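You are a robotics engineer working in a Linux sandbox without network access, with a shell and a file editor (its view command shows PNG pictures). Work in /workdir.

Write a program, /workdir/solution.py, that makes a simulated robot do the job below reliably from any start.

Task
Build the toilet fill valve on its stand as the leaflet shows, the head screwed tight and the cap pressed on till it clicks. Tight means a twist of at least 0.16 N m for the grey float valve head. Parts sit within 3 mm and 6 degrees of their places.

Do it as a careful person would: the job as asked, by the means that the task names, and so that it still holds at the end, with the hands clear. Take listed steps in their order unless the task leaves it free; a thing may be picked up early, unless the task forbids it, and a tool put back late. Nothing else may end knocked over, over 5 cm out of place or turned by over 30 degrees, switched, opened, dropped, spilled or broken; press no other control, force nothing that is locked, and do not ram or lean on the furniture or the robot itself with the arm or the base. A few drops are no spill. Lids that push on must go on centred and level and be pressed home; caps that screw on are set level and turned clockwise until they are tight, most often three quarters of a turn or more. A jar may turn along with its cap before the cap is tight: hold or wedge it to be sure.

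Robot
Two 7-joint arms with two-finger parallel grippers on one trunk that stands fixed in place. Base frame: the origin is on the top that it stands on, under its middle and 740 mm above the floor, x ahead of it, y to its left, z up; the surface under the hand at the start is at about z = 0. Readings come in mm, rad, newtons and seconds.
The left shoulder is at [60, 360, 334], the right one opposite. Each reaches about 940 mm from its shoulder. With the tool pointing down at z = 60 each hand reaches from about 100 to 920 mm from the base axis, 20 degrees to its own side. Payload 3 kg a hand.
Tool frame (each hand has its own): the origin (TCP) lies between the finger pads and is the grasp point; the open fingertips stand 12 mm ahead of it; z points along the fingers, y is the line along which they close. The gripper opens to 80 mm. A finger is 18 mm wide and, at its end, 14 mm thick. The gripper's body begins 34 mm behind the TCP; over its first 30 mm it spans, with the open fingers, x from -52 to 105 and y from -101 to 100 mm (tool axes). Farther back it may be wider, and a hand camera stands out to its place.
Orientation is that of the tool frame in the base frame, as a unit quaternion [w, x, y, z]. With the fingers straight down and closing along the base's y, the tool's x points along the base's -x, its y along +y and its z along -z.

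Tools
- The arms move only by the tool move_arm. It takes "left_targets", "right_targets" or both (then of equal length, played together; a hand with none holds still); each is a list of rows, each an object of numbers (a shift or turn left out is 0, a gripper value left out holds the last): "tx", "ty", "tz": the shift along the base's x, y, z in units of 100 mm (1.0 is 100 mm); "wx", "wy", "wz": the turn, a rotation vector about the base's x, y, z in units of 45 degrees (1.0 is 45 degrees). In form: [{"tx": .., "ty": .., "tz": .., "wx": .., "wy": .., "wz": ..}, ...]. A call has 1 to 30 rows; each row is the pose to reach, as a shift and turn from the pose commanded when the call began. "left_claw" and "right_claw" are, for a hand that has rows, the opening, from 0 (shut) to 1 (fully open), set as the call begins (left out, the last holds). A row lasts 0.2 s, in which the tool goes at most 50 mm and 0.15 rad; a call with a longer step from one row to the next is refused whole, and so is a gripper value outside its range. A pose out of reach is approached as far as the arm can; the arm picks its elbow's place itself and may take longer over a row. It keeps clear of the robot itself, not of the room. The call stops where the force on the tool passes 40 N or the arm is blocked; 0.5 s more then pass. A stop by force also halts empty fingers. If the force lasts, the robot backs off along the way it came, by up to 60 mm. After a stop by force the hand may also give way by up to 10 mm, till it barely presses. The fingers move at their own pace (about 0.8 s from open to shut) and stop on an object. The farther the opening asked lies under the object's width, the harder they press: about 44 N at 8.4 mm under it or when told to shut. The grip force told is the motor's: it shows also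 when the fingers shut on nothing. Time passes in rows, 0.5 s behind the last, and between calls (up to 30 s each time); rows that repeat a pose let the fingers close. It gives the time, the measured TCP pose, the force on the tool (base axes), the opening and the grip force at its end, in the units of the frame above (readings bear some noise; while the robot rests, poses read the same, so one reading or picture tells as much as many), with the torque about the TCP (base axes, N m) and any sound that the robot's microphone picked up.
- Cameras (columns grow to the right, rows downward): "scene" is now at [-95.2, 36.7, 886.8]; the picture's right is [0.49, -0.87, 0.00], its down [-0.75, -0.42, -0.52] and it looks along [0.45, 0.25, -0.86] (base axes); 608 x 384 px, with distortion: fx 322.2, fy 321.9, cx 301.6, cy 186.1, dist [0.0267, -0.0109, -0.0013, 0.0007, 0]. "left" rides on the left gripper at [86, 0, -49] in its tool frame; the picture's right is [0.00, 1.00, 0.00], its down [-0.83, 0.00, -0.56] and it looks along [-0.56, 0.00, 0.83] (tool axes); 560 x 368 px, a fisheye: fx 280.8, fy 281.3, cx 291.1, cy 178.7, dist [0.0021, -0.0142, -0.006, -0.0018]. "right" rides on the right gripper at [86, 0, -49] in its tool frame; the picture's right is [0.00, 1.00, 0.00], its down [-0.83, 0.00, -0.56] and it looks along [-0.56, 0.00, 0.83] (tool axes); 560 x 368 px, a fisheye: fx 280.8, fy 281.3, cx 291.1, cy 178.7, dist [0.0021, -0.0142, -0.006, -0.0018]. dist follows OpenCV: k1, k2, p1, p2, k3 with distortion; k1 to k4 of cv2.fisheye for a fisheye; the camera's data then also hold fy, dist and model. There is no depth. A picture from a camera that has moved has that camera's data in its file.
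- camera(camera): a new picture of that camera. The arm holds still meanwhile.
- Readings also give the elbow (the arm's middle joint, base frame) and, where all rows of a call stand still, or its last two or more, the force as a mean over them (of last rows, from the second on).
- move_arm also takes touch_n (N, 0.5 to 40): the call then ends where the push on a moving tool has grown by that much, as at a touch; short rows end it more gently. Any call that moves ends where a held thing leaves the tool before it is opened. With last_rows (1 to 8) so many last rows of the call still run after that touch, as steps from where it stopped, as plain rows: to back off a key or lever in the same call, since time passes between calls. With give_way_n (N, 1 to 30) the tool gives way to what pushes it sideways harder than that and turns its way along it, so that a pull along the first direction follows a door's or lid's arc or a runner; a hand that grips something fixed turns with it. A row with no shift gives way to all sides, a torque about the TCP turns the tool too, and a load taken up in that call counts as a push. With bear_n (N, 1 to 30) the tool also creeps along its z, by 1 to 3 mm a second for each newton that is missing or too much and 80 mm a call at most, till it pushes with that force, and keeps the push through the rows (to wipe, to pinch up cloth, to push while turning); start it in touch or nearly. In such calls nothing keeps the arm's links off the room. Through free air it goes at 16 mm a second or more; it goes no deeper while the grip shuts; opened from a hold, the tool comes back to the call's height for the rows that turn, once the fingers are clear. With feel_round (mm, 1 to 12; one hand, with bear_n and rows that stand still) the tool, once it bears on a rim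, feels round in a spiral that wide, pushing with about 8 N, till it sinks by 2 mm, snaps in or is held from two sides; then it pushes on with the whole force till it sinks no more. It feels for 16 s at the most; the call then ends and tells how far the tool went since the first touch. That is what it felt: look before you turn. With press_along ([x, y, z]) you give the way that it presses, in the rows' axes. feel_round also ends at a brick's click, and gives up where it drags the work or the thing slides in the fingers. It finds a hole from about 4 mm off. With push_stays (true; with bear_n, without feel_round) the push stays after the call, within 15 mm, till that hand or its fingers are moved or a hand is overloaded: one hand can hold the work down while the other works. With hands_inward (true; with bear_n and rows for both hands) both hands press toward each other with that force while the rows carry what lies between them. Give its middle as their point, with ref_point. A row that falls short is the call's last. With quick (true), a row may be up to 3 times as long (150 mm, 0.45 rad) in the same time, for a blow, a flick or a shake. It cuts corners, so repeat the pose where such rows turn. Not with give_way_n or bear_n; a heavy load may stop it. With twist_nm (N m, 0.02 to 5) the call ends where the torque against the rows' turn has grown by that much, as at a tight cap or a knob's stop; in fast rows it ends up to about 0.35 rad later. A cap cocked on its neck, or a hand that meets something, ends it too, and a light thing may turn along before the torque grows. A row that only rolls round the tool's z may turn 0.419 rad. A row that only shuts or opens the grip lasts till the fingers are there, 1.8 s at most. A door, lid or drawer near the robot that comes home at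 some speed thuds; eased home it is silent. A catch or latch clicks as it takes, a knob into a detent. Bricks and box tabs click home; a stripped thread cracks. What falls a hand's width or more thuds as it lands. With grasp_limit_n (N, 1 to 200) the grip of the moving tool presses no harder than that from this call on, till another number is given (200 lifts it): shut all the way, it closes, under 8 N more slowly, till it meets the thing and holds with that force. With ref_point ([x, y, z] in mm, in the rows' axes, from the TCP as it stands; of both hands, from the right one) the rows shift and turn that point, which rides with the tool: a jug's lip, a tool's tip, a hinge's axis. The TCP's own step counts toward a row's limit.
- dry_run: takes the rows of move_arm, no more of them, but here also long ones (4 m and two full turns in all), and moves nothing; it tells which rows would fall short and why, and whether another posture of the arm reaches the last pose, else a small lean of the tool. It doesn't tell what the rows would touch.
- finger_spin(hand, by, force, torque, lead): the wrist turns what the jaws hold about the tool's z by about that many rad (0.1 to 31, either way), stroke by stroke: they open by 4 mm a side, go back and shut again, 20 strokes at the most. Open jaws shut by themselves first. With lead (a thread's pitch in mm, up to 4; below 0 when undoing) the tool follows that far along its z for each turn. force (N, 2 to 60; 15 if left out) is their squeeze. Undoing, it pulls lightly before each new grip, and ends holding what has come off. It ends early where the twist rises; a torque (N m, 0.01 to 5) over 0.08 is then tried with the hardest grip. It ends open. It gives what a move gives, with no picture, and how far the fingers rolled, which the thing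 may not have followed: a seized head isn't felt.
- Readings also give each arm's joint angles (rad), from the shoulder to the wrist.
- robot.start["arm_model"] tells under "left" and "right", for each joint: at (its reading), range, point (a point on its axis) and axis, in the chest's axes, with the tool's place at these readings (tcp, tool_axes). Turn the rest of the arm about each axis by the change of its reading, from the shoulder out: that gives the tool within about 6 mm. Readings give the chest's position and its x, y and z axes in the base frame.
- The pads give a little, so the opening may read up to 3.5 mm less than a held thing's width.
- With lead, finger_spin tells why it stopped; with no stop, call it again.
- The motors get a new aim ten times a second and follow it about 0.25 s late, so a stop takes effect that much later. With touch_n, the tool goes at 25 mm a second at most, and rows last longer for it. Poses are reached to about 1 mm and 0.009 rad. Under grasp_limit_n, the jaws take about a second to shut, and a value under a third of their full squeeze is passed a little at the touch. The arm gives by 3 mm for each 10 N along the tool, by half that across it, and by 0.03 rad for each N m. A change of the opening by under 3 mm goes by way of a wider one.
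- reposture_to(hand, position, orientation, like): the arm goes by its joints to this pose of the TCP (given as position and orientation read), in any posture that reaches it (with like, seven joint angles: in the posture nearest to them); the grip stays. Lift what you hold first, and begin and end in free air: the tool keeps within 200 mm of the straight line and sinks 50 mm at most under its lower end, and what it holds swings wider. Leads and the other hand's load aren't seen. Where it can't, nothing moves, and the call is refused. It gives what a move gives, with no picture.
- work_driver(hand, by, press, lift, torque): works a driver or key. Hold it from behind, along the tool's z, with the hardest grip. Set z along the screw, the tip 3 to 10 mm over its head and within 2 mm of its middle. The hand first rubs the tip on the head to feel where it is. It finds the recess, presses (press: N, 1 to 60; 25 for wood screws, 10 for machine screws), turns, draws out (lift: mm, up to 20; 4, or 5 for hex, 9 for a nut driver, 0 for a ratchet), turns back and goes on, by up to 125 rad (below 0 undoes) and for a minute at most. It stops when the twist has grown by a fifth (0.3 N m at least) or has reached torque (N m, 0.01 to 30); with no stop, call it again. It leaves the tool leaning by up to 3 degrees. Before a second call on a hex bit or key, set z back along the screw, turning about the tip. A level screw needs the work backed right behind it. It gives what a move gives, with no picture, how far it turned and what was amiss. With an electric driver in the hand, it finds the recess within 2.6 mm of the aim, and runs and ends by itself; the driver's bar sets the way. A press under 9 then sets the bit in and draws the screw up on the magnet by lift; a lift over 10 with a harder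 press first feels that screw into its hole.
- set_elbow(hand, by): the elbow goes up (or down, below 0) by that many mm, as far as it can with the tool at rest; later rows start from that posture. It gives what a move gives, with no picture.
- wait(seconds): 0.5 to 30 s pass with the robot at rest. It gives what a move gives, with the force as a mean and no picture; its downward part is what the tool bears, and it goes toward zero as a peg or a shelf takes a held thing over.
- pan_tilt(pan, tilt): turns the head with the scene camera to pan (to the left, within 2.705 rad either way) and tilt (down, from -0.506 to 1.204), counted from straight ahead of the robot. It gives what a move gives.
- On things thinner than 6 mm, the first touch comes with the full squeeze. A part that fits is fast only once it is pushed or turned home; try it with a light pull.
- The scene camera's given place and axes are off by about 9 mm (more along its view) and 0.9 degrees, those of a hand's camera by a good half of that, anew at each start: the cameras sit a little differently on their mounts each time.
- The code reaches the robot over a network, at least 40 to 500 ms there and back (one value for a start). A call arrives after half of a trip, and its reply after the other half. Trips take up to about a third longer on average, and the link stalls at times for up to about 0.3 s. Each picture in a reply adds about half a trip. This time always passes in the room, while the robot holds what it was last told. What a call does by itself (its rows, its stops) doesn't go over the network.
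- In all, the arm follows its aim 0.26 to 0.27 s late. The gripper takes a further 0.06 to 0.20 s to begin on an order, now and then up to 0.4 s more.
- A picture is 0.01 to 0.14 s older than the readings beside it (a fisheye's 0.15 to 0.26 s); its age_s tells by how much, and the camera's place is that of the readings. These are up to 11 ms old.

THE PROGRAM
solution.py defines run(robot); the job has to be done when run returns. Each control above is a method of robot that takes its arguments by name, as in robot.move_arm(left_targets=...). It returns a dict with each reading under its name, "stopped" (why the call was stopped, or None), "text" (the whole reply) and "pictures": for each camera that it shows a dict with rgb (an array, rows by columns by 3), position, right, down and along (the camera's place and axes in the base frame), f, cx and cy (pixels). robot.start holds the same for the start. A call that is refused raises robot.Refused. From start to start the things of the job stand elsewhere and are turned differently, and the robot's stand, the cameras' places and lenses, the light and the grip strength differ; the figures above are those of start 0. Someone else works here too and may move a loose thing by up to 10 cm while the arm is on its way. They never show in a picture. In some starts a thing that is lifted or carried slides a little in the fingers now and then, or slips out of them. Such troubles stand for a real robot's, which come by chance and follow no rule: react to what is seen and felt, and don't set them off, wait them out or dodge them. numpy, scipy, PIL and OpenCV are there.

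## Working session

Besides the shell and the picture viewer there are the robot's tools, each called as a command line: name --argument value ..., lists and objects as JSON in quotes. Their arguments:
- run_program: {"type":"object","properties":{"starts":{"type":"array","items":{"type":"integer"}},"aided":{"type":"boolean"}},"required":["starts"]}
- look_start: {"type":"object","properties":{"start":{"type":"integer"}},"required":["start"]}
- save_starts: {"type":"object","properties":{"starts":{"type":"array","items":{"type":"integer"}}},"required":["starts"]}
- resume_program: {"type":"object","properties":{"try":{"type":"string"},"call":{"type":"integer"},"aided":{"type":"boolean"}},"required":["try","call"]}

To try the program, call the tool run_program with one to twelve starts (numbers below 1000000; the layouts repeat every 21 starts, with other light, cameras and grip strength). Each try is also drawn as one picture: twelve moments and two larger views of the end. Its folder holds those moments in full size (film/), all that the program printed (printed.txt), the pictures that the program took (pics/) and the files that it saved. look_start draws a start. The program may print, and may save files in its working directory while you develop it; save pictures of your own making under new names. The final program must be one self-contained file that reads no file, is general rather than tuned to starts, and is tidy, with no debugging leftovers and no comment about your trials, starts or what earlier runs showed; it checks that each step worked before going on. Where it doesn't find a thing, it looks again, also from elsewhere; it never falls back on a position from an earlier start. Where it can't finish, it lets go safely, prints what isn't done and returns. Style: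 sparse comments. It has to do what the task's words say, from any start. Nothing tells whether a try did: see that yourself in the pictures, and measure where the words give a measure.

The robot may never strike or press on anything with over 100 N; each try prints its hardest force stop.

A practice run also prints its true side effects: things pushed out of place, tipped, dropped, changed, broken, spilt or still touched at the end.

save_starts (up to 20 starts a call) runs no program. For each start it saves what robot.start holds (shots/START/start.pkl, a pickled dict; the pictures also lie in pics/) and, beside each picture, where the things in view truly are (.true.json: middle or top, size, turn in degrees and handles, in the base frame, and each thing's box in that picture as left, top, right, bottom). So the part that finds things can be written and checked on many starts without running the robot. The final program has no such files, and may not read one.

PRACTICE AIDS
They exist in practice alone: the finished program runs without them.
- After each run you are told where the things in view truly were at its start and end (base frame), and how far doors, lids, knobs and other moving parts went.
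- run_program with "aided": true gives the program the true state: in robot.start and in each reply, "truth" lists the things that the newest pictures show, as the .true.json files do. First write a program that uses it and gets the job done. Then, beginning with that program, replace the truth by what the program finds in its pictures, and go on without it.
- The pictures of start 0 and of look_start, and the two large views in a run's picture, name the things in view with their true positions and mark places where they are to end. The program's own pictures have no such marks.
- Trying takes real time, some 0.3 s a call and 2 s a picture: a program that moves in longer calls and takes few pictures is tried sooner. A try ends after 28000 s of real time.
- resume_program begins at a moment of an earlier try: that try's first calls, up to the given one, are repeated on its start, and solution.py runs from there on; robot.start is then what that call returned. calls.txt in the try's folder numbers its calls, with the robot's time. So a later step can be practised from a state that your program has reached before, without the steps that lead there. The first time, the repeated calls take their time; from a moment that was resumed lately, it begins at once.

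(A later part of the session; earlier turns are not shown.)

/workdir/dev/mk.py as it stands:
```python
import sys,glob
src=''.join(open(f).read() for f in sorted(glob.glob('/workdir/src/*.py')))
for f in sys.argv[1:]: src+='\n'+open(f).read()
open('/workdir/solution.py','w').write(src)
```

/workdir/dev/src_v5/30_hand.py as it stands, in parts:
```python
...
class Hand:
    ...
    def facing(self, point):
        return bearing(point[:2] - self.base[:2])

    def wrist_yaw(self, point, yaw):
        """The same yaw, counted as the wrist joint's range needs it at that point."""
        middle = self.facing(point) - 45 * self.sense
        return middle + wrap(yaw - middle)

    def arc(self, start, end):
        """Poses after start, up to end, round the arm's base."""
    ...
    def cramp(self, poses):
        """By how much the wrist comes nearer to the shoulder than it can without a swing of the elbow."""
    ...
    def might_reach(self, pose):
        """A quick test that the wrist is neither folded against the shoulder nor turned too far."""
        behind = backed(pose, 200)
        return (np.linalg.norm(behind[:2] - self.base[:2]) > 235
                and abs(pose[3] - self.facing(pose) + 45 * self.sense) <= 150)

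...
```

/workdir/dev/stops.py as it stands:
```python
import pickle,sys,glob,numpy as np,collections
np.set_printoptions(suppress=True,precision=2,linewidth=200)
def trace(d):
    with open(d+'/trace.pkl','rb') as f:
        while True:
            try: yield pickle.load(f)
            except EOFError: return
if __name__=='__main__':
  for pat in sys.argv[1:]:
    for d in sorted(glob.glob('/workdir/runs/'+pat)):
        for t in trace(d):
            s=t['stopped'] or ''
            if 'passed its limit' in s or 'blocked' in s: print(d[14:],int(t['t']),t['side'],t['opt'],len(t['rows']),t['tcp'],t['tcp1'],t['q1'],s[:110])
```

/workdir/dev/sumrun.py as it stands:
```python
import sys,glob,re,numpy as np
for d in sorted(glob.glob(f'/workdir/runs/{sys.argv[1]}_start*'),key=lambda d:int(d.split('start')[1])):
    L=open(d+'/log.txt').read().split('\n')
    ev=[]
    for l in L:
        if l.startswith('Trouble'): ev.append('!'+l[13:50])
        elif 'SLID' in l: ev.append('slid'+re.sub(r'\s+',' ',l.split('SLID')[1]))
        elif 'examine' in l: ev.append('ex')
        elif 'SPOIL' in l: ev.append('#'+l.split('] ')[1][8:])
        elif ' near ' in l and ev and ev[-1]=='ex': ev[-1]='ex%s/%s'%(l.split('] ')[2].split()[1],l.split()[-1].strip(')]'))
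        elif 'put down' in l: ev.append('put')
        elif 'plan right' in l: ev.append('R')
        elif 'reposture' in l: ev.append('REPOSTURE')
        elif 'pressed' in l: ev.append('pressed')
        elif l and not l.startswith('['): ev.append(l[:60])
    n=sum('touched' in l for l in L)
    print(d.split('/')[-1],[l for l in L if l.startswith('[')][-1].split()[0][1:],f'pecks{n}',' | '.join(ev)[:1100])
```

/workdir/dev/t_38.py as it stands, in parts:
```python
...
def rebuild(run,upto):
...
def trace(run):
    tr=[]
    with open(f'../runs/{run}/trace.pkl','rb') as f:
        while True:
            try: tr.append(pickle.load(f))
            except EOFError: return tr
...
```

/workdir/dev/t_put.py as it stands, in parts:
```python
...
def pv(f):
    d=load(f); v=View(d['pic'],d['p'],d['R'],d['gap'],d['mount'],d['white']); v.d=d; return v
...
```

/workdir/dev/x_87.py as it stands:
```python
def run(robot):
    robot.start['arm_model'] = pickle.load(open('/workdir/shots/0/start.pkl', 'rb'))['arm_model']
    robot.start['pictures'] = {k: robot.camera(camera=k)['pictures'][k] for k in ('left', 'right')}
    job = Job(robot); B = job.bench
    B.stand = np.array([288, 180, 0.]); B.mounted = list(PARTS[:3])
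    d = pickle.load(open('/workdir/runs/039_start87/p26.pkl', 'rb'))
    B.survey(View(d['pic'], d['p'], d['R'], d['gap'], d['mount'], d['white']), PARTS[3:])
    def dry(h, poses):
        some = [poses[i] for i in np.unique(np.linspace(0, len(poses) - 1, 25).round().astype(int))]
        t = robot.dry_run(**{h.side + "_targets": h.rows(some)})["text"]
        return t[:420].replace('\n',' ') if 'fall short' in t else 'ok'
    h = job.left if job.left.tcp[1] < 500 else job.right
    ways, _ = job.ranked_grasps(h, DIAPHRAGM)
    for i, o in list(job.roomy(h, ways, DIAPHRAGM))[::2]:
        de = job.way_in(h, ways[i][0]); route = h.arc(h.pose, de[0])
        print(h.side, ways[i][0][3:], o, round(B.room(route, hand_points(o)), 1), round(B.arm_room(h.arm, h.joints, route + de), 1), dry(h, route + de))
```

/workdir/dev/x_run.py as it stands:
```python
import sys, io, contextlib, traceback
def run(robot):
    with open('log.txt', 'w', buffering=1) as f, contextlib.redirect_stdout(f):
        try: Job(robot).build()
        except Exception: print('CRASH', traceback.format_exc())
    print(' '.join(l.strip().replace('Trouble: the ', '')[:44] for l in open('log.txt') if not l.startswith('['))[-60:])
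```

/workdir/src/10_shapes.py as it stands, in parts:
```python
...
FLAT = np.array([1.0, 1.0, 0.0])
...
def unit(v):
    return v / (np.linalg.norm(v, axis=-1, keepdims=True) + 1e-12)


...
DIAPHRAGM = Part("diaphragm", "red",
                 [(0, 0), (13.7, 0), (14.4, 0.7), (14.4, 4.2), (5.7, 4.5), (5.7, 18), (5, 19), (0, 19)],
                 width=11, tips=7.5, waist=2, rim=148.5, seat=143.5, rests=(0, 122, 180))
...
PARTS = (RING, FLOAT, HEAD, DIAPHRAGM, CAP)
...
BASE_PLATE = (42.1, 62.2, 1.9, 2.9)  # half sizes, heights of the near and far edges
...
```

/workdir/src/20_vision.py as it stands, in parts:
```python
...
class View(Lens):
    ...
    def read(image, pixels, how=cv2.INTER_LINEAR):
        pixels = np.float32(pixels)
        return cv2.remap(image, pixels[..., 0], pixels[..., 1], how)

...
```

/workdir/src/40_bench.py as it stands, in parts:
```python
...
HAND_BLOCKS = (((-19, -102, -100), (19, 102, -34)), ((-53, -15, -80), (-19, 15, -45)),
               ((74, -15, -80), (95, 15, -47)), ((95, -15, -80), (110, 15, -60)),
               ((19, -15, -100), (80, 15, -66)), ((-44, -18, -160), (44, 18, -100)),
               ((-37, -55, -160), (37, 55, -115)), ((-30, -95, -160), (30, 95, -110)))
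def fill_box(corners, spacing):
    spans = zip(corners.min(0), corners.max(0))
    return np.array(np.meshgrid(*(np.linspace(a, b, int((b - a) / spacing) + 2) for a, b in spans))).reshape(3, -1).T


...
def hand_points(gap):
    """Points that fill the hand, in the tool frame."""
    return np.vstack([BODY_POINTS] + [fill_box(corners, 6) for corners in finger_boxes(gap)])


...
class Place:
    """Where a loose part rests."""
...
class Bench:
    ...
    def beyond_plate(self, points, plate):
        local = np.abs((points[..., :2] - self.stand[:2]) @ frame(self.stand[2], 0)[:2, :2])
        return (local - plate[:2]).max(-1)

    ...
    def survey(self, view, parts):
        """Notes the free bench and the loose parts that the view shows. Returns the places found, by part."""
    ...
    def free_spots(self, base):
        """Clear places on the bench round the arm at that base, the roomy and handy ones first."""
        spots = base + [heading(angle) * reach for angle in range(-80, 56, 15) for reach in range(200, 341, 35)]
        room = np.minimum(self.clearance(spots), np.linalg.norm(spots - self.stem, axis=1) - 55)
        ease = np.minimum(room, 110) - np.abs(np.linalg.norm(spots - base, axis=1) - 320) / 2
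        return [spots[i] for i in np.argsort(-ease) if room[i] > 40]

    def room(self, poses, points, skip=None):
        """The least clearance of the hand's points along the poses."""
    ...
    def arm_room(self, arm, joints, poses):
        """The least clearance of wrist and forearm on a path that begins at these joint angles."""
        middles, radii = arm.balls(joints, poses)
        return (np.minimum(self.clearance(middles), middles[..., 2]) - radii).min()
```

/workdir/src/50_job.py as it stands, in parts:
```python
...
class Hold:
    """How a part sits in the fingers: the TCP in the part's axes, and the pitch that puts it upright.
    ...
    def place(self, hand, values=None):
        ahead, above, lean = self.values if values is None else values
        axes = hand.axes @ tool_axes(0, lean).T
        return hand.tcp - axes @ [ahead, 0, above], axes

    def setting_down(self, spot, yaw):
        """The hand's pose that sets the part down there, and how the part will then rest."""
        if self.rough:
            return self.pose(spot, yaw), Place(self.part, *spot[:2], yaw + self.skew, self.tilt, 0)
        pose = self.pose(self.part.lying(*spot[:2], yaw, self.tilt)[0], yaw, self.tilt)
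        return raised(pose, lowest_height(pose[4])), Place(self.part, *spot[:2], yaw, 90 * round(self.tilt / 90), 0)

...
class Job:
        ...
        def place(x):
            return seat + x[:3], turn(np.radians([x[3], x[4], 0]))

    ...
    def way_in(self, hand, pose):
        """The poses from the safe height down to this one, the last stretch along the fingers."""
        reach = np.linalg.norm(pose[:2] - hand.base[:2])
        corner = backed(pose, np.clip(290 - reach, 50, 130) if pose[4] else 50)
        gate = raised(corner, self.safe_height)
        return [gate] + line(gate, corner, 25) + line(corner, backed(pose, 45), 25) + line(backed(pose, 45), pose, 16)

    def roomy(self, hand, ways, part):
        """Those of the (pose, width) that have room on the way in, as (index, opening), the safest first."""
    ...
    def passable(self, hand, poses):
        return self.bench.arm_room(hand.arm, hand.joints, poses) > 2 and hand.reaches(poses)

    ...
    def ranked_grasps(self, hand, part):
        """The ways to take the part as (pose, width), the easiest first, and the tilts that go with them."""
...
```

```bash
cd /workdir && python3 - <<'E'
s=open('dev/x_87.py').read()
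s=s[:s.index("    def dry(h, poses)")]+'''    h = job.left if job.left.tcp[1] < 500 else job.right
    part = DIAPHRAGM
    for y in range(340, 125, -15):
        row = ''
        for x in range(130, 261, 15):
            spot = np.array([x, y, 0.])
            if np.linalg.norm(spot - job.left.base) < 126 or B.beyond_plate(spot, BASE_PLATE) < 16: row += ' '; continue
            B.loose[part] = Place(part, x, y, 0, 0, 0); ways, _ = job.ranked_grasps(h, part); c = '.'
            for n, (i, o) in enumerate(job.roomy(h, ways, part)):
                pose = ways[i][0]; de = job.way_in(h, pose) + [pose + np.r_[4 * unit((job.left.base - pose[:3]) * FLAT), 0, 0]]; route = h.arc(h.pose, de[0])
                c = 'x'
                if B.room(route, hand_points(o)) >= 5 and job.passable(h, route + de):
                    c = ('A' if o > 25 else 'a') if h.cramp(de) <= 30 else 'c'; break
                if n > 12: break
            row += c
        print(y, ' '.join(row))
'''
open('dev/x_map.py','w').write(s)
E
python3 dev/mk.py dev/dbg.py dev/x_map.py
```

```text
(no output)
```

resume_program --try "039_start87" --call 211

```text
start 87: the program ran to its end; ended at 543 s after 114 calls; force stops 0; side effects: none; picture: runs/045_start87/film.png
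truly, at the start (base frame, mm): yellow lock ring middle [219.0, 321.0, 7.0], turned -74.0 degrees; black float middle [383.0, 217.0, 22.0], turned -101.0 degrees; red diaphragm middle [158.0, 271.0, 10.0], turned -90.0 degrees; grey float valve head middle [401.0, 330.0, 19.0], turned -106.0 degrees; teal top cap middle [360.0, 433.0, 14.0], turned -111.0 degrees; mixer lever middle [249.0, -137.0, 128.0], turned -35.0 degrees; fill valve leaflet middle [568.0, 282.0, 133.0], turned -87.0 degrees; chrome dome middle [268.0, -110.0, 100.0], turned -35.0 degrees; mixer leaflet middle [547.0, -240.0, 133.0], turned -90.0 degrees
truly, at the end (base frame, mm): yellow lock ring middle [288.0, 180.0, 47.0], turned -79.0 degrees; black float middle [288.0, 180.0, 76.0], turned -101.0 degrees; red diaphragm middle [158.0, 271.0, 10.0], turned -90.0 degrees; grey float valve head middle [288.0, 180.0, 130.0], turned -139.0 degrees; teal top cap middle [360.0, 433.0, 14.0], turned -111.0 degrees; mixer lever middle [249.0, -137.0, 128.0], turned -35.0 degrees; fill valve leaflet middle [568.0, 282.0, 133.0], turned -87.0 degrees; chrome dome middle [268.0, -110.0, 100.0], turned -35.0 degrees; mixer leaflet middle [547.0, -240.0, 133.0], turned -90.0 degrees; new cartridge middle [357.0, -246.0, 33.0], turned -35.0 degrees; scrap tray middle [318.0, -365.0, 13.0], turned -90.0 degrees
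340         A A A A A
325         A A A A A
310         A A A A A
295       a A A A A A
280     . x a x a A A
265   . . . . . a a A
250 . a . x . . x    
235 a . x . . . .    
220 a x a . . . .    
205 a A a c . . a    
190 A A A A . a a    
175 A A A a . A a    
160 A A A A a A a    
145 A A A A A A A    
130 A A A A A A A
```

resume_program --try "039_start87" --call 225

```text
start 87: the program ran to its end; ended at 681 s after 222 calls; force stops 0; side effects: none; picture: runs/046_start87/film.png
truly, at the start (base frame, mm): yellow lock ring middle [219.0, 321.0, 7.0], turned -74.0 degrees; black float middle [383.0, 217.0, 22.0], turned -101.0 degrees; red diaphragm middle [158.0, 271.0, 10.0], turned -90.0 degrees; grey float valve head middle [401.0, 330.0, 19.0], turned -106.0 degrees; teal top cap middle [360.0, 433.0, 14.0], turned -111.0 degrees; mixer lever middle [249.0, -137.0, 128.0], turned -35.0 degrees; fill valve leaflet middle [568.0, 282.0, 133.0], turned -87.0 degrees; chrome dome middle [268.0, -110.0, 100.0], turned -35.0 degrees; mixer leaflet middle [547.0, -240.0, 133.0], turned -90.0 degrees
truly, at the end (base frame, mm): yellow lock ring middle [288.0, 180.0, 47.0], turned -79.0 degrees; black float middle [288.0, 180.0, 76.0], turned -101.0 degrees; red diaphragm middle [158.0, 271.0, 10.0], turned -90.0 degrees; grey float valve head middle [288.0, 180.0, 130.0], turned -139.0 degrees; teal top cap middle [360.0, 433.0, 14.0], turned -111.0 degrees; chrome dome middle [268.0, -110.0, 100.0], turned -35.0 degrees; mixer lever middle [249.0, -137.0, 128.0], turned -35.0 degrees; fill valve leaflet middle [568.0, 282.0, 133.0], turned -87.0 degrees
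340         A A A A A
325         A A A A A
310         A A A A A
295       a A A A A A
280     a x A A A A A
265   x a A A A a A A
250 x A a A A A A    
235 A A a a A x A    
220 a A A A A A x    
205 A A A A A A a    
190 A A A A A A A    
175 A A A A A A A    
160 A A A A A A A    
145 A A A A A A A    
130 A A A A A A A
```

```bash
cd /workdir && grep -h "SOUND" runs/0[234]*/log.txt | sed 's/.*SOUND//; s/[0-9.]*//g' | sort | uniq -c | sort -rn | head; python3 dev/mk.py dev/dbg.py dev/x_spoil.py dev/x_run.py
```

```text
     94  heard: snap
     61  heard: thud
      5  heard: pop
      1  heard: thud, thud, thud
      1  heard: thud, thud
```

run_program --starts '[79,80,81,82,83,84]' --aided true

```text
start 79: the program ran to its end; ended at 958 s after 616 calls; force stops 0; side effects: none; picture: runs/047_start79/film.png
truly, at the start (base frame, mm): yellow lock ring middle [201.0, 184.0, 7.0], turned -68.0 degrees; black float middle [377.0, 259.0, 22.0], turned -91.0 degrees; red diaphragm middle [286.0, 434.0, 10.0], turned -88.0 degrees; grey float valve head middle [372.0, 356.0, 19.0], turned -94.0 degrees; teal top cap middle [311.0, 516.0, 14.0], turned -61.0 degrees; mixer leaflet middle [547.0, -240.0, 133.0], turned -90.0 degrees; fill valve leaflet middle [552.0, 331.0, 133.0], turned -97.0 degrees; mixer lever middle [249.0, -137.0, 128.0], turned -35.0 degrees; chrome dome middle [268.0, -110.0, 100.0], turned -35.0 degrees
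truly, at the end (base frame, mm): yellow lock ring middle [288.0, 180.0, 47.0], turned 11.0 degrees; black float middle [288.0, 181.0, 76.0], turned -97.0 degrees; grey float valve head middle [288.0, 180.0, 130.0], turned -177.0 degrees; teal top cap middle [288.0, 180.0, 155.0], turned 41.0 degrees; mixer lever middle [249.0, -137.0, 128.0], turned -35.0 degrees; chrome dome middle [268.0, -110.0, 100.0], turned -35.0 degrees; mixer leaflet middle [547.0, -240.0, 133.0], turned -90.0 degrees; new cartridge middle [357.0, -246.0, 33.0], turned -35.0 degrees; scrap tray middle [318.0, -365.0, 13.0], turned -90.0 degrees
 stopped on its way (out of reach). The fill valve is built.

start 80: the program ran to its end; ended at 2489 s after 1323 calls; force stops 0; side effects: none; picture: runs/047_start80/film.png
truly, at the start (base frame, mm): yellow lock ring middle [396.0, 191.0, 7.0], turned -68.0 degrees; black float middle [406.0, 314.0, 22.0], turned -105.0 degrees; red diaphragm middle [202.0, 311.0, 10.0], turned -55.0 degrees; grey float valve head middle [398.0, 431.0, 19.0], turned -92.0 degrees; teal top cap middle [261.0, 498.0, 14.0], turned -94.0 degrees; fill valve leaflet middle [564.0, 311.0, 133.0], turned -91.0 degrees; mixer lever middle [249.0, -137.0, 128.0], turned -35.0 degrees; chrome dome middle [268.0, -110.0, 100.0], turned -35.0 degrees; mixer leaflet middle [547.0, -240.0, 133.0], turned -90.0 degrees
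truly, at the end (base frame, mm): yellow lock ring middle [288.0, 180.0, 47.0], turned -77.0 degrees; black float middle [288.0, 181.0, 76.0], turned 116.0 degrees; grey float valve head middle [288.0, 180.0, 130.0], turned 56.0 degrees; teal top cap middle [288.0, 180.0, 155.0], turned 43.0 degrees; mixer lever middle [249.0, -137.0, 128.0], turned -35.0 degrees; chrome dome middle [268.0, -110.0, 100.0], turned -35.0 degrees; mixer leaflet middle [547.0, -240.0, 133.0], turned -90.0 degrees; new cartridge middle [357.0, -246.0, 33.0], turned -35.0 degrees; scrap tray middle [318.0, -365.0, 13.0], turned -90.0 degrees
stopped on its way (stopped in row  The fill valve is built.

start 81: the program ran to its end; ended at 1169 s after 724 calls; force stops 0; side effects: none; picture: runs/047_start81/film.png
truly, at the start (base frame, mm): yellow lock ring middle [195.0, 240.0, 7.0], turned -62.0 degrees; black float middle [370.0, 286.0, 22.0], turned -99.0 degrees; red diaphragm middle [269.0, 416.0, 10.0], turned -73.0 degrees; grey float valve head middle [371.0, 384.0, 19.0], turned -96.0 degrees; teal top cap middle [218.0, 516.0, 14.0], turned -81.0 degrees; mixer lever middle [249.0, -137.0, 128.0], turned -35.0 degrees; chrome dome middle [268.0, -110.0, 100.0], turned -35.0 degrees; mixer leaflet middle [547.0, -240.0, 133.0], turned -90.0 degrees
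truly, at the end (base frame, mm): yellow lock ring middle [288.0, 180.0, 47.0], turned -30.0 degrees; black float middle [288.0, 181.0, 76.0], turned 90.0 degrees; grey float valve head middle [288.0, 180.0, 130.0], turned -128.0 degrees; teal top cap middle [288.0, 180.0, 155.0], turned -7.0 degrees; mixer lever middle [249.0, -137.0, 128.0], turned -35.0 degrees; chrome dome middle [268.0, -110.0, 100.0], turned -35.0 degrees; mixer leaflet middle [547.0, -240.0, 133.0], turned -90.0 degrees; new cartridge middle [357.0, -246.0, 33.0], turned -35.0 degrees; scrap tray middle [318.0, -365.0, 13.0], turned -90.0 degrees; fill valve leaflet middle [539.0, 378.0, 133.0], turned -88.0 degrees
there is no room to put the diaphra The fill valve is built.

start 82: the program ran to its end; ended at 1364 s after 786 calls; force stops 0; side effects: none; picture: runs/047_start82/film.png
truly, at the start (base frame, mm): yellow lock ring middle [285.0, 312.0, 7.0], turned -116.0 degrees; black float middle [376.0, 296.0, 22.0], turned -103.0 degrees; red diaphragm middle [222.0, 333.0, 10.0], turned -107.0 degrees; grey float valve head middle [380.0, 385.0, 19.0], turned -104.0 degrees; teal top cap middle [341.0, 501.0, 14.0], turned -84.0 degrees; fill valve leaflet middle [541.0, 343.0, 133.0], turned -95.0 degrees; mixer leaflet middle [547.0, -240.0, 133.0], turned -90.0 degrees; mixer lever middle [249.0, -137.0, 128.0], turned -35.0 degrees
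truly, at the end (base frame, mm): yellow lock ring middle [288.0, 180.0, 47.0], turned 44.0 degrees; black float middle [288.0, 180.0, 76.0], turned -114.0 degrees; grey float valve head middle [288.0, 180.0, 130.0], turned -178.0 degrees; teal top cap middle [288.0, 180.0, 155.0], turned 130.0 degrees; mixer lever middle [249.0, -137.0, 128.0], turned -35.0 degrees; chrome dome middle [268.0, -110.0, 100.0], turned -35.0 degrees; mixer leaflet middle [547.0, -240.0, 133.0], turned -90.0 degrees; new cartridge middle [357.0, -246.0, 33.0], turned -35.0 degrees; scrap tray middle [318.0, -365.0, 13.0], turned -90.0 degrees
top cap slipped out of the fingers. The fill valve is built.

start 83: the program ran to its end; ended at 1710 s after 977 calls; force stops 0; side effects: none; picture: runs/047_start83/film.png
truly, at the start (base frame, mm): yellow lock ring middle [214.0, 293.0, 7.0], turned -88.0 degrees; black float middle [367.0, 334.0, 22.0], turned -101.0 degrees; red diaphragm middle [267.0, 289.0, 10.0], turned -70.0 degrees; grey float valve head middle [386.0, 431.0, 19.0], turned -93.0 degrees; teal top cap middle [205.0, 498.0, 14.0], turned -90.0 degrees; fill valve leaflet middle [557.0, 335.0, 133.0], turned -82.0 degrees; mixer leaflet middle [547.0, -240.0, 133.0], turned -90.0 degrees; mixer lever middle [249.0, -137.0, 128.0], turned -35.0 degrees; chrome dome middle [268.0, -110.0, 100.0], turned -35.0 degrees
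truly, at the end (base frame, mm): yellow lock ring middle [288.0, 180.0, 47.0], turned -169.0 degrees; black float middle [288.0, 181.0, 76.0], turned 39.0 degrees; grey float valve head middle [288.0, 180.0, 130.0], turned -172.0 degrees; teal top cap middle [288.0, 180.0, 155.0], turned -169.0 degrees; mixer lever middle [249.0, -137.0, 128.0], turned -35.0 degrees; chrome dome middle [268.0, -110.0, 100.0], turned -35.0 degrees; mixer leaflet middle [547.0, -240.0, 133.0], turned -90.0 degrees; new cartridge middle [357.0, -246.0, 33.0], turned -35.0 degrees; scrap tray middle [318.0, -365.0, 13.0], turned -90.0 degrees
there is no room to put the top cap The fill valve is built.

start 84: the program ran to its end; ended at 1261 s after 749 calls; force stops 0; side effects: none; picture: runs/047_start84/film.png
truly, at the start (base frame, mm): yellow lock ring middle [370.0, 202.0, 7.0], turned -88.0 degrees; black float middle [386.0, 328.0, 22.0], turned -78.0 degrees; red diaphragm middle [232.0, 364.0, 10.0], turned -82.0 degrees; grey float valve head middle [405.0, 415.0, 19.0], turned -89.0 degrees; teal top cap middle [396.0, 496.0, 14.0], turned -81.0 degrees; fill valve leaflet middle [558.0, 307.0, 133.0], turned -89.0 degrees; mixer lever middle [249.0, -137.0, 128.0], turned -35.0 degrees; chrome dome middle [268.0, -110.0, 100.0], turned -35.0 degrees; mixer leaflet middle [547.0, -240.0, 133.0], turned -90.0 degrees
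truly, at the end (base frame, mm): yellow lock ring middle [288.0, 180.0, 47.0], turned -79.0 degrees; black float middle [289.0, 180.0, 76.0], turned 71.0 degrees; grey float valve head middle [288.0, 180.0, 130.0], turned -104.0 degrees; teal top cap middle [288.0, 180.0, 155.0], turned -158.0 degrees; mixer lever middle [249.0, -137.0, 128.0], turned -35.0 degrees; chrome dome middle [268.0, -110.0, 100.0], turned -35.0 degrees; mixer leaflet middle [547.0, -240.0, 133.0], turned -90.0 degrees; new cartridge middle [357.0, -246.0, 33.0], turned -35.0 degrees; scrap tray middle [318.0, -365.0, 13.0], turned -90.0 degrees
there is no room to put the diaphra The fill valve is built.
```

```bash
cd /workdir; python3 dev/sumrun.py 047 | sed 's/ of the fingers//g; s/is no longer where it was[ a-z]*/moved/g; s/left arm stopped on its way//g; s/ | /|/g' | cut -c1-800; grep -B6 -A3 "no room" runs/047_start84/log.txt | cut -c1-150 | head -24; python3 dev/stops.py '047*' | cut -c1-230
```

```text
047_start79 952s pecks5 # way lock ring|#lock ring 1|# way float|#float 2|! (out of r|put|#valve head 1|ex90/90|put|ex0/0|put|#diaphragm 1|ex122/122|put|ex0/0|put|ex90/90|put|#top cap 2|ex180/180|put|ex90/90|put|ex0/0|The fill valve is built.
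047_start80 2481s pecks5 # way lock ring|#lock ring 1|!lock ring moved| ex0/0|put|ex90/90|!float slipped out.|#float 2|ex90/90|put|ex0/0|slid [1.52 0. 0.27]|!valve head slipped out|#valve head 1|ex67/67|put|ex0/0|put|#diaphragm 1|ex122/122|put|ex0/0|put|ex90/90|put|#top cap 2|ex180/180|put|ex90/90|put|ex180/180|put|ex90/90|!top cap slipped out.|ex180/180|!top cap slipped out.|ex180/180|put|ex90/90|!top cap slipped out.|ex180/180|put|ex90/90|!top cap slipped out.|ex180/180|!top cap slipped out.|ex180/180|put|ex90/90|put|ex90/90|put|ex90/90|put|ex90/90|put|! (stopped |ex0/0|The fill valve is built.
047_start81 1162s pecks5 # way lock ring|#lock ring 1|put|ex90/90|!float slipped out.|#float 2|ex90/90|put|ex0/0|!e is no room to put the valve head do|#valve head 1|ex0/0|!e is no room to put the diaphragm dow|#diaphragm 1|ex0/0|put|ex90/90|put|#top cap 2|ex180/180|put|ex90/90|put|ex90/90|put|ex0/0|The fill valve is built.
047_start82 1356s pecks5 # way lock ring|#lock ring 1|!lock ring slipped out.|ex0/0|# way float|#float 2|put|#valve head 1|ex0/90|!valve head moved| ex90/90|put|ex0/0|!e is no room to put the diaphragm dow|#diaphragm 1|ex0/0|put|ex90/90|!top cap slipped out.|#top cap 2|ex180/180|!top cap slipped out.|ex180/180|!top cap slipped out.|ex180/180|put|ex90/90|put|ex0/0|The fill valve is built.
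047_start83 1703s pecks5 !e is no room to put the lock ring dow|#lock ring 1|ex0/0|put|ex90/90|put|#float 2|ex90/90|put|ex180/180|put|ex90/90|put|ex0/0|slid [1.7 0. 0.28]|put|#valve head 1|ex90/90|put|ex90/0|!valve head moved| ex0/0|!e is no room to put the diaphragm dow|#diaphragm 1|!diaphragm moved| put|ex122/122|put|ex0/0|!e is no room to put the top cap down.|#top cap 2|ex0/0|The fill valve is built.
047_start84 1254s pecks5 # way lock ring|#lock ring 1|put|ex90/90|put|#float 2|ex90/90|put|ex90/90|!float slipped out.|ex0/0|put|#valve head 1|ex90/90|put|ex0/0|!e is no room to put the diaphragm dow|#diaphragm 1|ex0/0|slid [-0.13 4.03 0.77]|put|ex90/90|put|#top cap 2|ex0/0|slid [0.18 4.1 0.01]|The fill valve is built.
[840s p55] survey ('ragm', [233.0, 364.0], 0, 0.77) (' cap', [395.0, 497.0], 0, 0.76)
[847s p55] over left [ 228.72  364.13   22.47 -118.63   33.  ] 2.12 79.03
[847s p55] plan left [ 232.72  364.22   22.47 -118.63   33.  ] 27
[850s p56] near [232.11 364.52] 0 0 0.79 1.0 [([232.0, 364.0, 10.0], 0)]
[858s p56] grip 11.0 [0.2 0.9 0.1] [ 0.09 -0.22  0.23] 0
[858s p57] in hand [ 0.65 -0.53 -2.  ] 0.65 11.0 (array([-0.2, -0.5,  0.5]), 0)
Trouble: there is no room to put the diaphragm down.
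[865s p57] recover [263.1 419.2 210.9] [ 379.7 -250.3  379.8]
[974s p57] SPOILED diaphragm 1
[979s p58] survey ('ragm', [265.0, 417.0], 180, 0.9) (' cap', [395.0, 496.0], 0, 0.71)
047_start80 2380 left {} 7 [365.  493.6 223.6] [363.8 495.3 116.8] [-1.   -0.17  0.58  3.   -0.41  0.15  1.21] stopped in row 6 (left hand): the arm was blocked (arm near the robot's body); the commanded pose is now the m
```

```bash
cd /workdir && grep -c "no room" $(grep -l SPOIL runs/*/log.txt) | sed 's/runs.//; s/.log.txt//' | tr '\n' ' '; cd dev; cat > t_nr.py <<'E'
from t_38 import *
import collections, lib
for run,k,T,part,n in (('047_start84',55,866,DIAPHRAGM,3),):
    job=rebuild(run,6); B=job.bench; h=job.left
    B.mounted=list(PARTS[:n]); B.loose={}; B.survey(pv(f'../runs/{run}/p{k}.pkl'),PARTS[n:]); place=B.loose.pop(part)
    t=[t for t in trace(run) if t['t']<T-2 and t['side']=='left'][-1]
    h.joints=t['q1']; h.tcp=t['tcp1']; h.pose=np.r_[h.tcp,-118.6,33]; print(h.pose,h.joints)
    hold=Hold(part,place,np.r_[place.spot,22.47,-118.6,33],0); hold.tilt=88
    ways=[hold.setting_down(s,h.wrist_yaw(s,h.facing(s)+w)) for s in B.free_spots(h.base) for w in sorted(range(-180,180,30),key=abs)]
    print(ways[0][0],len(ways))
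    for blocks in (HAND_BLOCKS,HAND_BLOCKS[:5]+HAND_BLOCKS[-1:]):
        lib.BODY_POINTS=np.vstack([fill_box(np.array(b),13) for b in blocks]); c=collections.Counter(); ar=[]
        for pose,_ in ways:
            if not h.might_reach(pose): c['reach']+=1; continue
            de=job.way_in(h,pose)
            if B.room(de,hand_points(21))<2.5: c['hand']+=1; continue
            a=B.arm_room(h.arm,h.joints,h.arc(h.pose,de[0])+de); ar.append(a)
            c['arm' if a<2.5 else 'ok']+=1
        print(c,np.sort(ar)[-5:])
E
python3 t_nr.py; awk '$2>857 && $2<975' ../runs/047_start84/calls.txt | awk '{printf "%s:%s ",$2,substr($4,1,3)}' | cut -c1-900
```

```text
027_start0:1 027_start1:0 027_start10:1 027_start13:0 027_start16:0 027_start19:0 028_start0:1 028_start10:1 028_start13:0 029_start0:3 029_start1:2 029_start10:2 029_start13:3 029_start16:2 030_start0:1 030_start10:2 030_start13:0 030_start16:1 030_start2:0 030_start4:0 047_start79:0 047_start80:0 047_start81:2 047_start82:1 047_start83:3 047_start84:1 [ 263.3  418.4  211.1 -118.6   33. ] [-1.3 -0.8  0.9  2.9  0.7  1.6 -3.2]
[376.7 332.2  19.6  -5.  -55. ] 348
Counter({'hand': 167, 'reach': 129, 'arm': 41, 'ok': 11}) [19.7 37.3 51.  51.  51. ]
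Counter({'hand': 165, 'reach': 129, 'arm': 43, 'ok': 11}) [19.7 37.3 51.  51.  51. ]
857.3:mov 858.5:mov 858.8:cam 860.1:mov 863.1:mov 865.0:set 866.8:dry 867.5:dry 869.2:dry 870.1:dry 871.1:dry 873.2:dry 874.5:dry 875.9:dry 876.7:dry 878.2:dry 879.4:dry 883.5:dry 884.1:dry 885.7:dry 886.7:dry 887.7:dry 889.5:dry 890.7:dry 892.0:dry 892.8:dry 893.9:dry 895.1:dry 899.1:mov 900.2:set 901.5:dry 902.2:dry 903.9:dry 905.0:dry 906.1:dry 910.1:dry 911.2:dry 912.6:dry 917.9:dry 918.6:dry 920.5:dry 921.5:dry 922.5:dry 924.8:dry 925.9:dry 927.3:dry 928.2:dry 929.4:dry 930.8:dry 939.6:mov 945.0:mov 950.4:mov 955.8:mov 957.6:mov 959.4:mov 961.6:mov 963.0:mov 963.2:dry 968.8:mov 970.4:mov 971.6:mov 972.6:mov 972.8:dry 973.8:mov 
```

```bash
cd /workdir && python3 dev/final.py && cp solution.py dev/final_v2.py && wc -l solution.py && grep -n "DBG\|log(\|pickle\|open(\|truth" solution.py | grep -v "np.log" ; awk 'length>120' solution.py | wc -l; diff dev/final_v1.py solution.py | grep -c '^[<>]'
```

```text
unused: []
1434 lines; longest 120
1434 solution.py
162:BENCH_TINT = np.array([-0.155, -0.125])  # log(red / green), log(blue / green) against grey
0
56
```

run_program --starts '[210,211,212,213,214,215,216,217,218,219,220,221]'

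```text
start 210: the program ran to its end; ended at 432 s after 274 calls; force stops 0; side effects: none; picture: runs/048_start210/film.png
truly, at the start (base frame, mm): yellow lock ring middle [370.0, 202.0, 7.0], turned -88.0 degrees; black float middle [386.0, 328.0, 22.0], turned -78.0 degrees; red diaphragm middle [232.0, 364.0, 10.0], turned -82.0 degrees; grey float valve head middle [405.0, 415.0, 19.0], turned -89.0 degrees; teal top cap middle [396.0, 496.0, 14.0], turned -81.0 degrees; fill valve leaflet middle [558.0, 307.0, 133.0], turned -89.0 degrees; mixer leaflet middle [547.0, -240.0, 133.0], turned -90.0 degrees; mixer lever middle [249.0, -137.0, 128.0], turned -35.0 degrees; chrome dome middle [268.0, -110.0, 100.0], turned -35.0 degrees
truly, at the end (base frame, mm): yellow lock ring middle [288.0, 180.0, 47.0], turned -77.0 degrees; black float middle [288.0, 181.0, 76.0], turned -91.0 degrees; grey float valve head middle [288.0, 180.0, 130.0], turned -122.0 degrees; teal top cap middle [288.0, 180.0, 155.0], turned -126.0 degrees; mixer lever middle [249.0, -137.0, 128.0], turned -35.0 degrees; chrome dome middle [268.0, -110.0, 100.0], turned -35.0 degrees; mixer leaflet middle [547.0, -240.0, 133.0], turned -90.0 degrees; new cartridge middle [357.0, -246.0, 33.0], turned -35.0 degrees; scrap tray middle [318.0, -365.0, 13.0], turned -90.0 degrees
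The fill valve is built.

start 211: the program ran to its end; ended at 531 s after 320 calls; force stops 0; side effects: none; picture: runs/048_start211/film.png
truly, at the start (base frame, mm): yellow lock ring middle [278.0, 323.0, 7.0], turned -95.0 degrees; black float middle [406.0, 278.0, 22.0], turned -103.0 degrees; red diaphragm middle [204.0, 274.0, 10.0], turned -65.0 degrees; grey float valve head middle [383.0, 367.0, 19.0], turned -71.0 degrees; teal top cap middle [296.0, 497.0, 14.0], turned -51.0 degrees; mixer lever middle [249.0, -137.0, 128.0], turned -35.0 degrees; chrome dome middle [268.0, -110.0, 100.0], turned -35.0 degrees; mixer leaflet middle [547.0, -240.0, 133.0], turned -90.0 degrees; fill valve leaflet middle [565.0, 338.0, 133.0], turned -94.0 degrees
truly, at the end (base frame, mm): yellow lock ring middle [288.0, 180.0, 47.0], turned -110.0 degrees; black float middle [288.0, 180.0, 76.0], turned -113.0 degrees; grey float valve head middle [288.0, 180.0, 130.0], turned -96.0 degrees; teal top cap middle [288.0, 180.0, 155.0], turned -104.0 degrees; mixer lever middle [249.0, -137.0, 128.0], turned -35.0 degrees; chrome dome middle [268.0, -110.0, 100.0], turned -35.0 degrees; mixer leaflet middle [547.0, -240.0, 133.0], turned -90.0 degrees; new cartridge middle [357.0, -246.0, 33.0], turned -35.0 degrees; scrap tray middle [318.0, -365.0, 13.0], turned -90.0 degrees
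Trouble: the diaphragm is no longer where it was seen.
The fill valve is built.

start 212: the program ran to its end; ended at 511 s after 307 calls; force stops 0; side effects: none; picture: runs/048_start212/film.png
truly, at the start (base frame, mm): yellow lock ring middle [198.0, 171.0, 7.0], turned -50.0 degrees; black float middle [389.0, 333.0, 22.0], turned -84.0 degrees; red diaphragm middle [169.0, 263.0, 10.0], turned -81.0 degrees; grey float valve head middle [399.0, 427.0, 19.0], turned -95.0 degrees; teal top cap middle [336.0, 463.0, 14.0], turned -86.0 degrees; fill valve leaflet middle [546.0, 299.0, 133.0], turned -91.0 degrees; mixer lever middle [249.0, -137.0, 128.0], turned -35.0 degrees; chrome dome middle [268.0, -110.0, 100.0], turned -35.0 degrees; mixer leaflet middle [547.0, -240.0, 133.0], turned -90.0 degrees
truly, at the end (base frame, mm): yellow lock ring middle [288.0, 180.0, 47.0], turned 24.0 degrees; black float middle [287.0, 180.0, 76.0], turned -107.0 degrees; grey float valve head middle [288.0, 180.0, 130.0], turned -126.0 degrees; teal top cap middle [288.0, 180.0, 155.0], turned -130.0 degrees; mixer lever middle [249.0, -137.0, 128.0], turned -35.0 degrees; chrome dome middle [268.0, -110.0, 100.0], turned -35.0 degrees; mixer leaflet middle [547.0, -240.0, 133.0], turned -90.0 degrees; new cartridge middle [357.0, -246.0, 33.0], turned -35.0 degrees; scrap tray middle [318.0, -365.0, 13.0], turned -90.0 degrees
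The fill valve is built.

start 213: the program ran to its end; ended at 686 s after 444 calls; force stops 0; side effects: none; picture: runs/048_start213/film.png
truly, at the start (base frame, mm): yellow lock ring middle [219.0, 321.0, 7.0], turned -74.0 degrees; black float middle [383.0, 217.0, 22.0], turned -101.0 degrees; red diaphragm middle [158.0, 271.0, 10.0], turned -90.0 degrees; grey float valve head middle [401.0, 330.0, 19.0], turned -106.0 degrees; teal top cap middle [360.0, 433.0, 14.0], turned -111.0 degrees; fill valve leaflet middle [568.0, 282.0, 133.0], turned -87.0 degrees; mixer leaflet middle [547.0, -240.0, 133.0], turned -90.0 degrees; mixer lever middle [249.0, -137.0, 128.0], turned -35.0 degrees; chrome dome middle [268.0, -110.0, 100.0], turned -35.0 degrees
truly, at the end (base frame, mm): yellow lock ring middle [288.0, 180.0, 47.0], turned -80.0 degrees; black float middle [288.0, 181.0, 76.0], turned -113.0 degrees; grey float valve head middle [288.0, 180.0, 130.0], turned -124.0 degrees; teal top cap middle [288.0, 180.0, 155.0], turned -148.0 degrees; mixer lever middle [249.0, -137.0, 128.0], turned -35.0 degrees; chrome dome middle [268.0, -110.0, 100.0], turned -35.0 degrees; mixer leaflet middle [547.0, -240.0, 133.0], turned -90.0 degrees; new cartridge middle [357.0, -246.0, 33.0], turned -35.0 degrees; scrap tray middle [318.0, -365.0, 13.0], turned -90.0 degrees
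Trouble: the float slipped out of the fingers.
The fill valve is built.

start 214: the program ran to its end; ended at 624 s after 320 calls; force stops 0; side effects: none; picture: runs/048_start214/film.png
truly, at the start (base frame, mm): yellow lock ring middle [200.0, 282.0, 7.0], turned -81.0 degrees; black float middle [371.0, 252.0, 22.0], turned -82.0 degrees; red diaphragm middle [403.0, 354.0, 10.0], turned -52.0 degrees; grey float valve head middle [396.0, 441.0, 19.0], turned -105.0 degrees; teal top cap middle [276.0, 512.0, 14.0], turned -118.0 degrees; mixer leaflet middle [547.0, -240.0, 133.0], turned -90.0 degrees; mixer lever middle [249.0, -137.0, 128.0], turned -35.0 degrees; chrome dome middle [268.0, -110.0, 100.0], turned -35.0 degrees; fill valve leaflet middle [559.0, 334.0, 133.0], turned -85.0 degrees; new cartridge middle [357.0, -246.0, 33.0], turned -35.0 degrees
truly, at the end (base frame, mm): yellow lock ring middle [288.0, 180.0, 47.0], turned -124.0 degrees; black float middle [287.0, 180.0, 76.0], turned -86.0 degrees; grey float valve head middle [288.0, 180.0, 130.0], turned -163.0 degrees; teal top cap middle [288.0, 180.0, 155.0], turned -177.0 degrees; mixer lever middle [249.0, -137.0, 128.0], turned -35.0 degrees; chrome dome middle [268.0, -110.0, 100.0], turned -35.0 degrees; mixer leaflet middle [547.0, -240.0, 133.0], turned -90.0 degrees; new cartridge middle [357.0, -246.0, 33.0], turned -35.0 degrees; scrap tray middle [318.0, -365.0, 13.0], turned -90.0 degrees
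Trouble: the valve head is no longer where it was seen.
The fill valve is built.

start 215: the program ran to its end; ended at 421 s after 281 calls; force stops 0; side effects: none; picture: runs/048_start215/film.png
truly, at the start (base frame, mm): yellow lock ring middle [201.0, 288.0, 7.0], turned -118.0 degrees; black float middle [390.0, 279.0, 22.0], turned -107.0 degrees; red diaphragm middle [368.0, 356.0, 10.0], turned -63.0 degrees; grey float valve head middle [389.0, 418.0, 19.0], turned -91.0 degrees; teal top cap middle [338.0, 491.0, 14.0], turned -113.0 degrees; fill valve leaflet middle [551.0, 315.0, 133.0], turned -94.0 degrees; mixer lever middle [249.0, -137.0, 128.0], turned -35.0 degrees; chrome dome middle [268.0, -110.0, 100.0], turned -35.0 degrees; mixer leaflet middle [547.0, -240.0, 133.0], turned -90.0 degrees
truly, at the end (base frame, mm): yellow lock ring middle [288.0, 180.0, 47.0], turned -153.0 degrees; black float middle [287.0, 180.0, 76.0], turned -117.0 degrees; grey float valve head middle [288.0, 180.0, 130.0], turned -125.0 degrees; teal top cap middle [288.0, 180.0, 155.0], turned -160.0 degrees; mixer lever middle [249.0, -137.0, 128.0], turned -35.0 degrees; chrome dome middle [268.0, -110.0, 100.0], turned -35.0 degrees; mixer leaflet middle [547.0, -240.0, 133.0], turned -90.0 degrees; new cartridge middle [357.0, -246.0, 33.0], turned -35.0 degrees; scrap tray middle [318.0, -365.0, 13.0], turned -90.0 degrees
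The fill valve is built.

start 216: the program ran to its end; ended at 556 s after 368 calls; force stops 0; side effects: none; picture: runs/048_start216/film.png
truly, at the start (base frame, mm): yellow lock ring middle [302.0, 289.0, 7.0], turned -64.0 degrees; black float middle [386.0, 320.0, 22.0], turned -102.0 degrees; red diaphragm middle [192.0, 304.0, 10.0], turned -112.0 degrees; grey float valve head middle [398.0, 403.0, 19.0], turned -90.0 degrees; teal top cap middle [324.0, 483.0, 14.0], turned -110.0 degrees; fill valve leaflet middle [547.0, 383.0, 133.0], turned -86.0 degrees; mixer leaflet middle [547.0, -240.0, 133.0], turned -90.0 degrees; mixer lever middle [249.0, -137.0, 128.0], turned -35.0 degrees; chrome dome middle [268.0, -110.0, 100.0], turned -35.0 degrees
truly, at the end (base frame, mm): yellow lock ring middle [288.0, 180.0, 47.0], turned -146.0 degrees; black float middle [288.0, 180.0, 76.0], turned -148.0 degrees; grey float valve head middle [288.0, 180.0, 130.0], turned -120.0 degrees; teal top cap middle [288.0, 180.0, 155.0], turned -158.0 degrees; mixer lever middle [249.0, -137.0, 128.0], turned -35.0 degrees; chrome dome middle [268.0, -110.0, 100.0], turned -35.0 degrees; mixer leaflet middle [547.0, -240.0, 133.0], turned -90.0 degrees; new cartridge middle [357.0, -246.0, 33.0], turned -35.0 degrees; scrap tray middle [318.0, -365.0, 13.0], turned -90.0 degrees; fill valve leaflet middle [547.0, 383.0, 133.0], turned -86.0 degrees
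Trouble: the diaphragm does not go on.
The fill valve is built.

start 217: the program ran to its end; ended at 428 s after 282 calls; force stops 0; side effects: none; picture: runs/048_start217/film.png
truly, at the start (base frame, mm): yellow lock ring middle [191.0, 287.0, 7.0], turned -106.0 degrees; black float middle [400.0, 218.0, 22.0], turned -82.0 degrees; red diaphragm middle [388.0, 291.0, 10.0], turned -79.0 degrees; grey float valve head middle [403.0, 360.0, 19.0], turned -72.0 degrees; teal top cap middle [233.0, 428.0, 14.0], turned -81.0 degrees; fill valve leaflet middle [557.0, 278.0, 133.0], turned -89.0 degrees; mixer lever middle [249.0, -137.0, 128.0], turned -35.0 degrees; chrome dome middle [268.0, -110.0, 100.0], turned -35.0 degrees; mixer leaflet middle [547.0, -240.0, 133.0], turned -90.0 degrees
truly, at the end (base frame, mm): yellow lock ring middle [288.0, 180.0, 47.0], turned -139.0 degrees; black float middle [288.0, 180.0, 76.0], turned -81.0 degrees; grey float valve head middle [288.0, 180.0, 130.0], turned -96.0 degrees; teal top cap middle [288.0, 180.0, 155.0], turned -126.0 degrees; mixer lever middle [249.0, -137.0, 128.0], turned -35.0 degrees; chrome dome middle [268.0, -110.0, 100.0], turned -35.0 degrees; mixer leaflet middle [547.0, -240.0, 133.0], turned -90.0 degrees; new cartridge middle [357.0, -246.0, 33.0], turned -35.0 degrees; scrap tray middle [318.0, -365.0, 13.0], turned -90.0 degrees
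The fill valve is built.

start 218: the program ran to its end; ended at 508 s after 331 calls; force stops 0; side effects: none; picture: runs/048_start218/film.png
truly, at the start (base frame, mm): yellow lock ring middle [302.0, 297.0, 7.0], turned -57.0 degrees; black float middle [393.0, 220.0, 22.0], turned -92.0 degrees; red diaphragm middle [250.0, 359.0, 10.0], turned -91.0 degrees; grey float valve head middle [380.0, 384.0, 19.0], turned -72.0 degrees; teal top cap middle [378.0, 509.0, 14.0], turned -107.0 degrees; mixer leaflet middle [547.0, -240.0, 133.0], turned -90.0 degrees; fill valve leaflet middle [559.0, 379.0, 133.0], turned -85.0 degrees; mixer lever middle [249.0, -137.0, 128.0], turned -35.0 degrees; chrome dome middle [268.0, -110.0, 100.0], turned -35.0 degrees
truly, at the end (base frame, mm): yellow lock ring middle [288.0, 180.0, 47.0], turned -106.0 degrees; black float middle [288.0, 179.0, 76.0], turned -92.0 degrees; grey float valve head middle [288.0, 180.0, 130.0], turned -99.0 degrees; teal top cap middle [288.0, 180.0, 155.0], turned -167.0 degrees; mixer lever middle [249.0, -137.0, 128.0], turned -35.0 degrees; chrome dome middle [268.0, -110.0, 100.0], turned -35.0 degrees; mixer leaflet middle [547.0, -240.0, 133.0], turned -90.0 degrees; new cartridge middle [357.0, -246.0, 33.0], turned -35.0 degrees; scrap tray middle [318.0, -365.0, 13.0], turned -90.0 degrees; fill valve leaflet middle [559.0, 379.0, 133.0], turned -85.0 degrees
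Trouble: the top cap slipped out of the fingers.
The fill valve is built.

start 219: the program ran to its end; ended at 577 s after 377 calls; force stops 0; side effects: none; picture: runs/048_start219/film.png
truly, at the start (base frame, mm): yellow lock ring middle [403.0, 206.0, 7.0], turned -71.0 degrees; black float middle [371.0, 283.0, 22.0], turned -69.0 degrees; red diaphragm middle [184.0, 255.0, 10.0], turned -123.0 degrees; grey float valve head middle [406.0, 392.0, 19.0], turned -85.0 degrees; teal top cap middle [398.0, 504.0, 14.0], turned -75.0 degrees; fill valve leaflet middle [561.0, 285.0, 133.0], turned -86.0 degrees; mixer lever middle [249.0, -137.0, 128.0], turned -35.0 degrees; chrome dome middle [268.0, -110.0, 100.0], turned -35.0 degrees; mixer leaflet middle [547.0, -240.0, 133.0], turned -90.0 degrees
truly, at the end (base frame, mm): yellow lock ring middle [288.0, 180.0, 47.0], turned -70.0 degrees; black float middle [288.0, 180.0, 76.0], turned -78.0 degrees; grey float valve head middle [288.0, 180.0, 130.0], turned -106.0 degrees; teal top cap middle [288.0, 180.0, 155.0], turned -121.0 degrees; mixer lever middle [249.0, -137.0, 128.0], turned -35.0 degrees; chrome dome middle [268.0, -110.0, 100.0], turned -35.0 degrees; mixer leaflet middle [547.0, -240.0, 133.0], turned -90.0 degrees; new cartridge middle [357.0, -246.0, 33.0], turned -35.0 degrees; scrap tray middle [318.0, -365.0, 13.0], turned -90.0 degrees
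Trouble: the diaphragm slipped out of the fingers.
The fill valve is built.

start 220: the program ran to its end; ended at 435 s after 279 calls; force stops 0; side effects: none; picture: runs/048_start220/film.png
truly, at the start (base frame, mm): yellow lock ring middle [226.0, 291.0, 7.0], turned -117.0 degrees; black float middle [389.0, 243.0, 22.0], turned -57.0 degrees; red diaphragm middle [227.0, 366.0, 10.0], turned -58.0 degrees; grey float valve head middle [398.0, 362.0, 19.0], turned -57.0 degrees; teal top cap middle [299.0, 450.0, 14.0], turned -82.0 degrees; mixer leaflet middle [547.0, -240.0, 133.0], turned -90.0 degrees; mixer lever middle [249.0, -137.0, 128.0], turned -35.0 degrees; chrome dome middle [268.0, -110.0, 100.0], turned -35.0 degrees; fill valve leaflet middle [558.0, 350.0, 133.0], turned -91.0 degrees
truly, at the end (base frame, mm): yellow lock ring middle [288.0, 180.0, 47.0], turned -162.0 degrees; black float middle [288.0, 180.0, 76.0], turned -61.0 degrees; grey float valve head middle [288.0, 180.0, 130.0], turned -80.0 degrees; teal top cap middle [288.0, 180.0, 155.0], turned -127.0 degrees; mixer lever middle [249.0, -137.0, 128.0], turned -35.0 degrees; chrome dome middle [268.0, -110.0, 100.0], turned -35.0 degrees; mixer leaflet middle [547.0, -240.0, 133.0], turned -90.0 degrees; new cartridge middle [357.0, -246.0, 33.0], turned -35.0 degrees; scrap tray middle [318.0, -365.0, 13.0], turned -90.0 degrees
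The fill valve is built.

start 221: the program ran to its end; ended at 529 s after 327 calls; force stops 0; side effects: none; picture: runs/048_start221/film.png
truly, at the start (base frame, mm): yellow lock ring middle [300.0, 288.0, 7.0], turned -62.0 degrees; black float middle [427.0, 333.0, 22.0], turned -108.0 degrees; red diaphragm middle [227.0, 320.0, 10.0], turned -81.0 degrees; grey float valve head middle [427.0, 437.0, 19.0], turned -72.0 degrees; teal top cap middle [239.0, 510.0, 14.0], turned -87.0 degrees; mixer leaflet middle [547.0, -240.0, 133.0], turned -90.0 degrees; fill valve leaflet middle [582.0, 344.0, 133.0], turned -90.0 degrees
truly, at the end (base frame, mm): yellow lock ring middle [288.0, 180.0, 47.0], turned -126.0 degrees; black float middle [288.0, 180.0, 76.0], turned -135.0 degrees; grey float valve head middle [288.0, 180.0, 130.0], turned -105.0 degrees; teal top cap middle [288.0, 180.0, 155.0], turned -150.0 degrees; mixer lever middle [249.0, -137.0, 128.0], turned -35.0 degrees; chrome dome middle [268.0, -110.0, 100.0], turned -35.0 degrees; mixer leaflet middle [547.0, -240.0, 133.0], turned -90.0 degrees; new cartridge middle [357.0, -246.0, 33.0], turned -35.0 degrees; scrap tray middle [318.0, -365.0, 13.0], turned -90.0 degrees
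Trouble: the float slipped out of the fingers.
The fill valve is built.
```

```bash
cd /workdir && cmp solution.py dev/final_v2.py && echo same && ls runs/048_start216 && ls runs/048_start216/pics | grep -c png && cat runs/048_start216/printed.txt && ls runs/048_start216/pics | grep png | tail -18 | tr '\n' ' '
```

```text
same
calls.txt
film
film.png
pics
printed.txt
solution.py
48
Trouble: the diaphragm does not go on.
The fill valve is built.
262_left.png 270_left.png 279_left.png 289_left.png 322_left.png 328_left.png 335_left.png 342_left.png 348_left.png 355_left.png 367_left.png 369_left.png 373_left.png 379_left.png 385_left.png 392_left.png 406_left.png 408_left.png 
```

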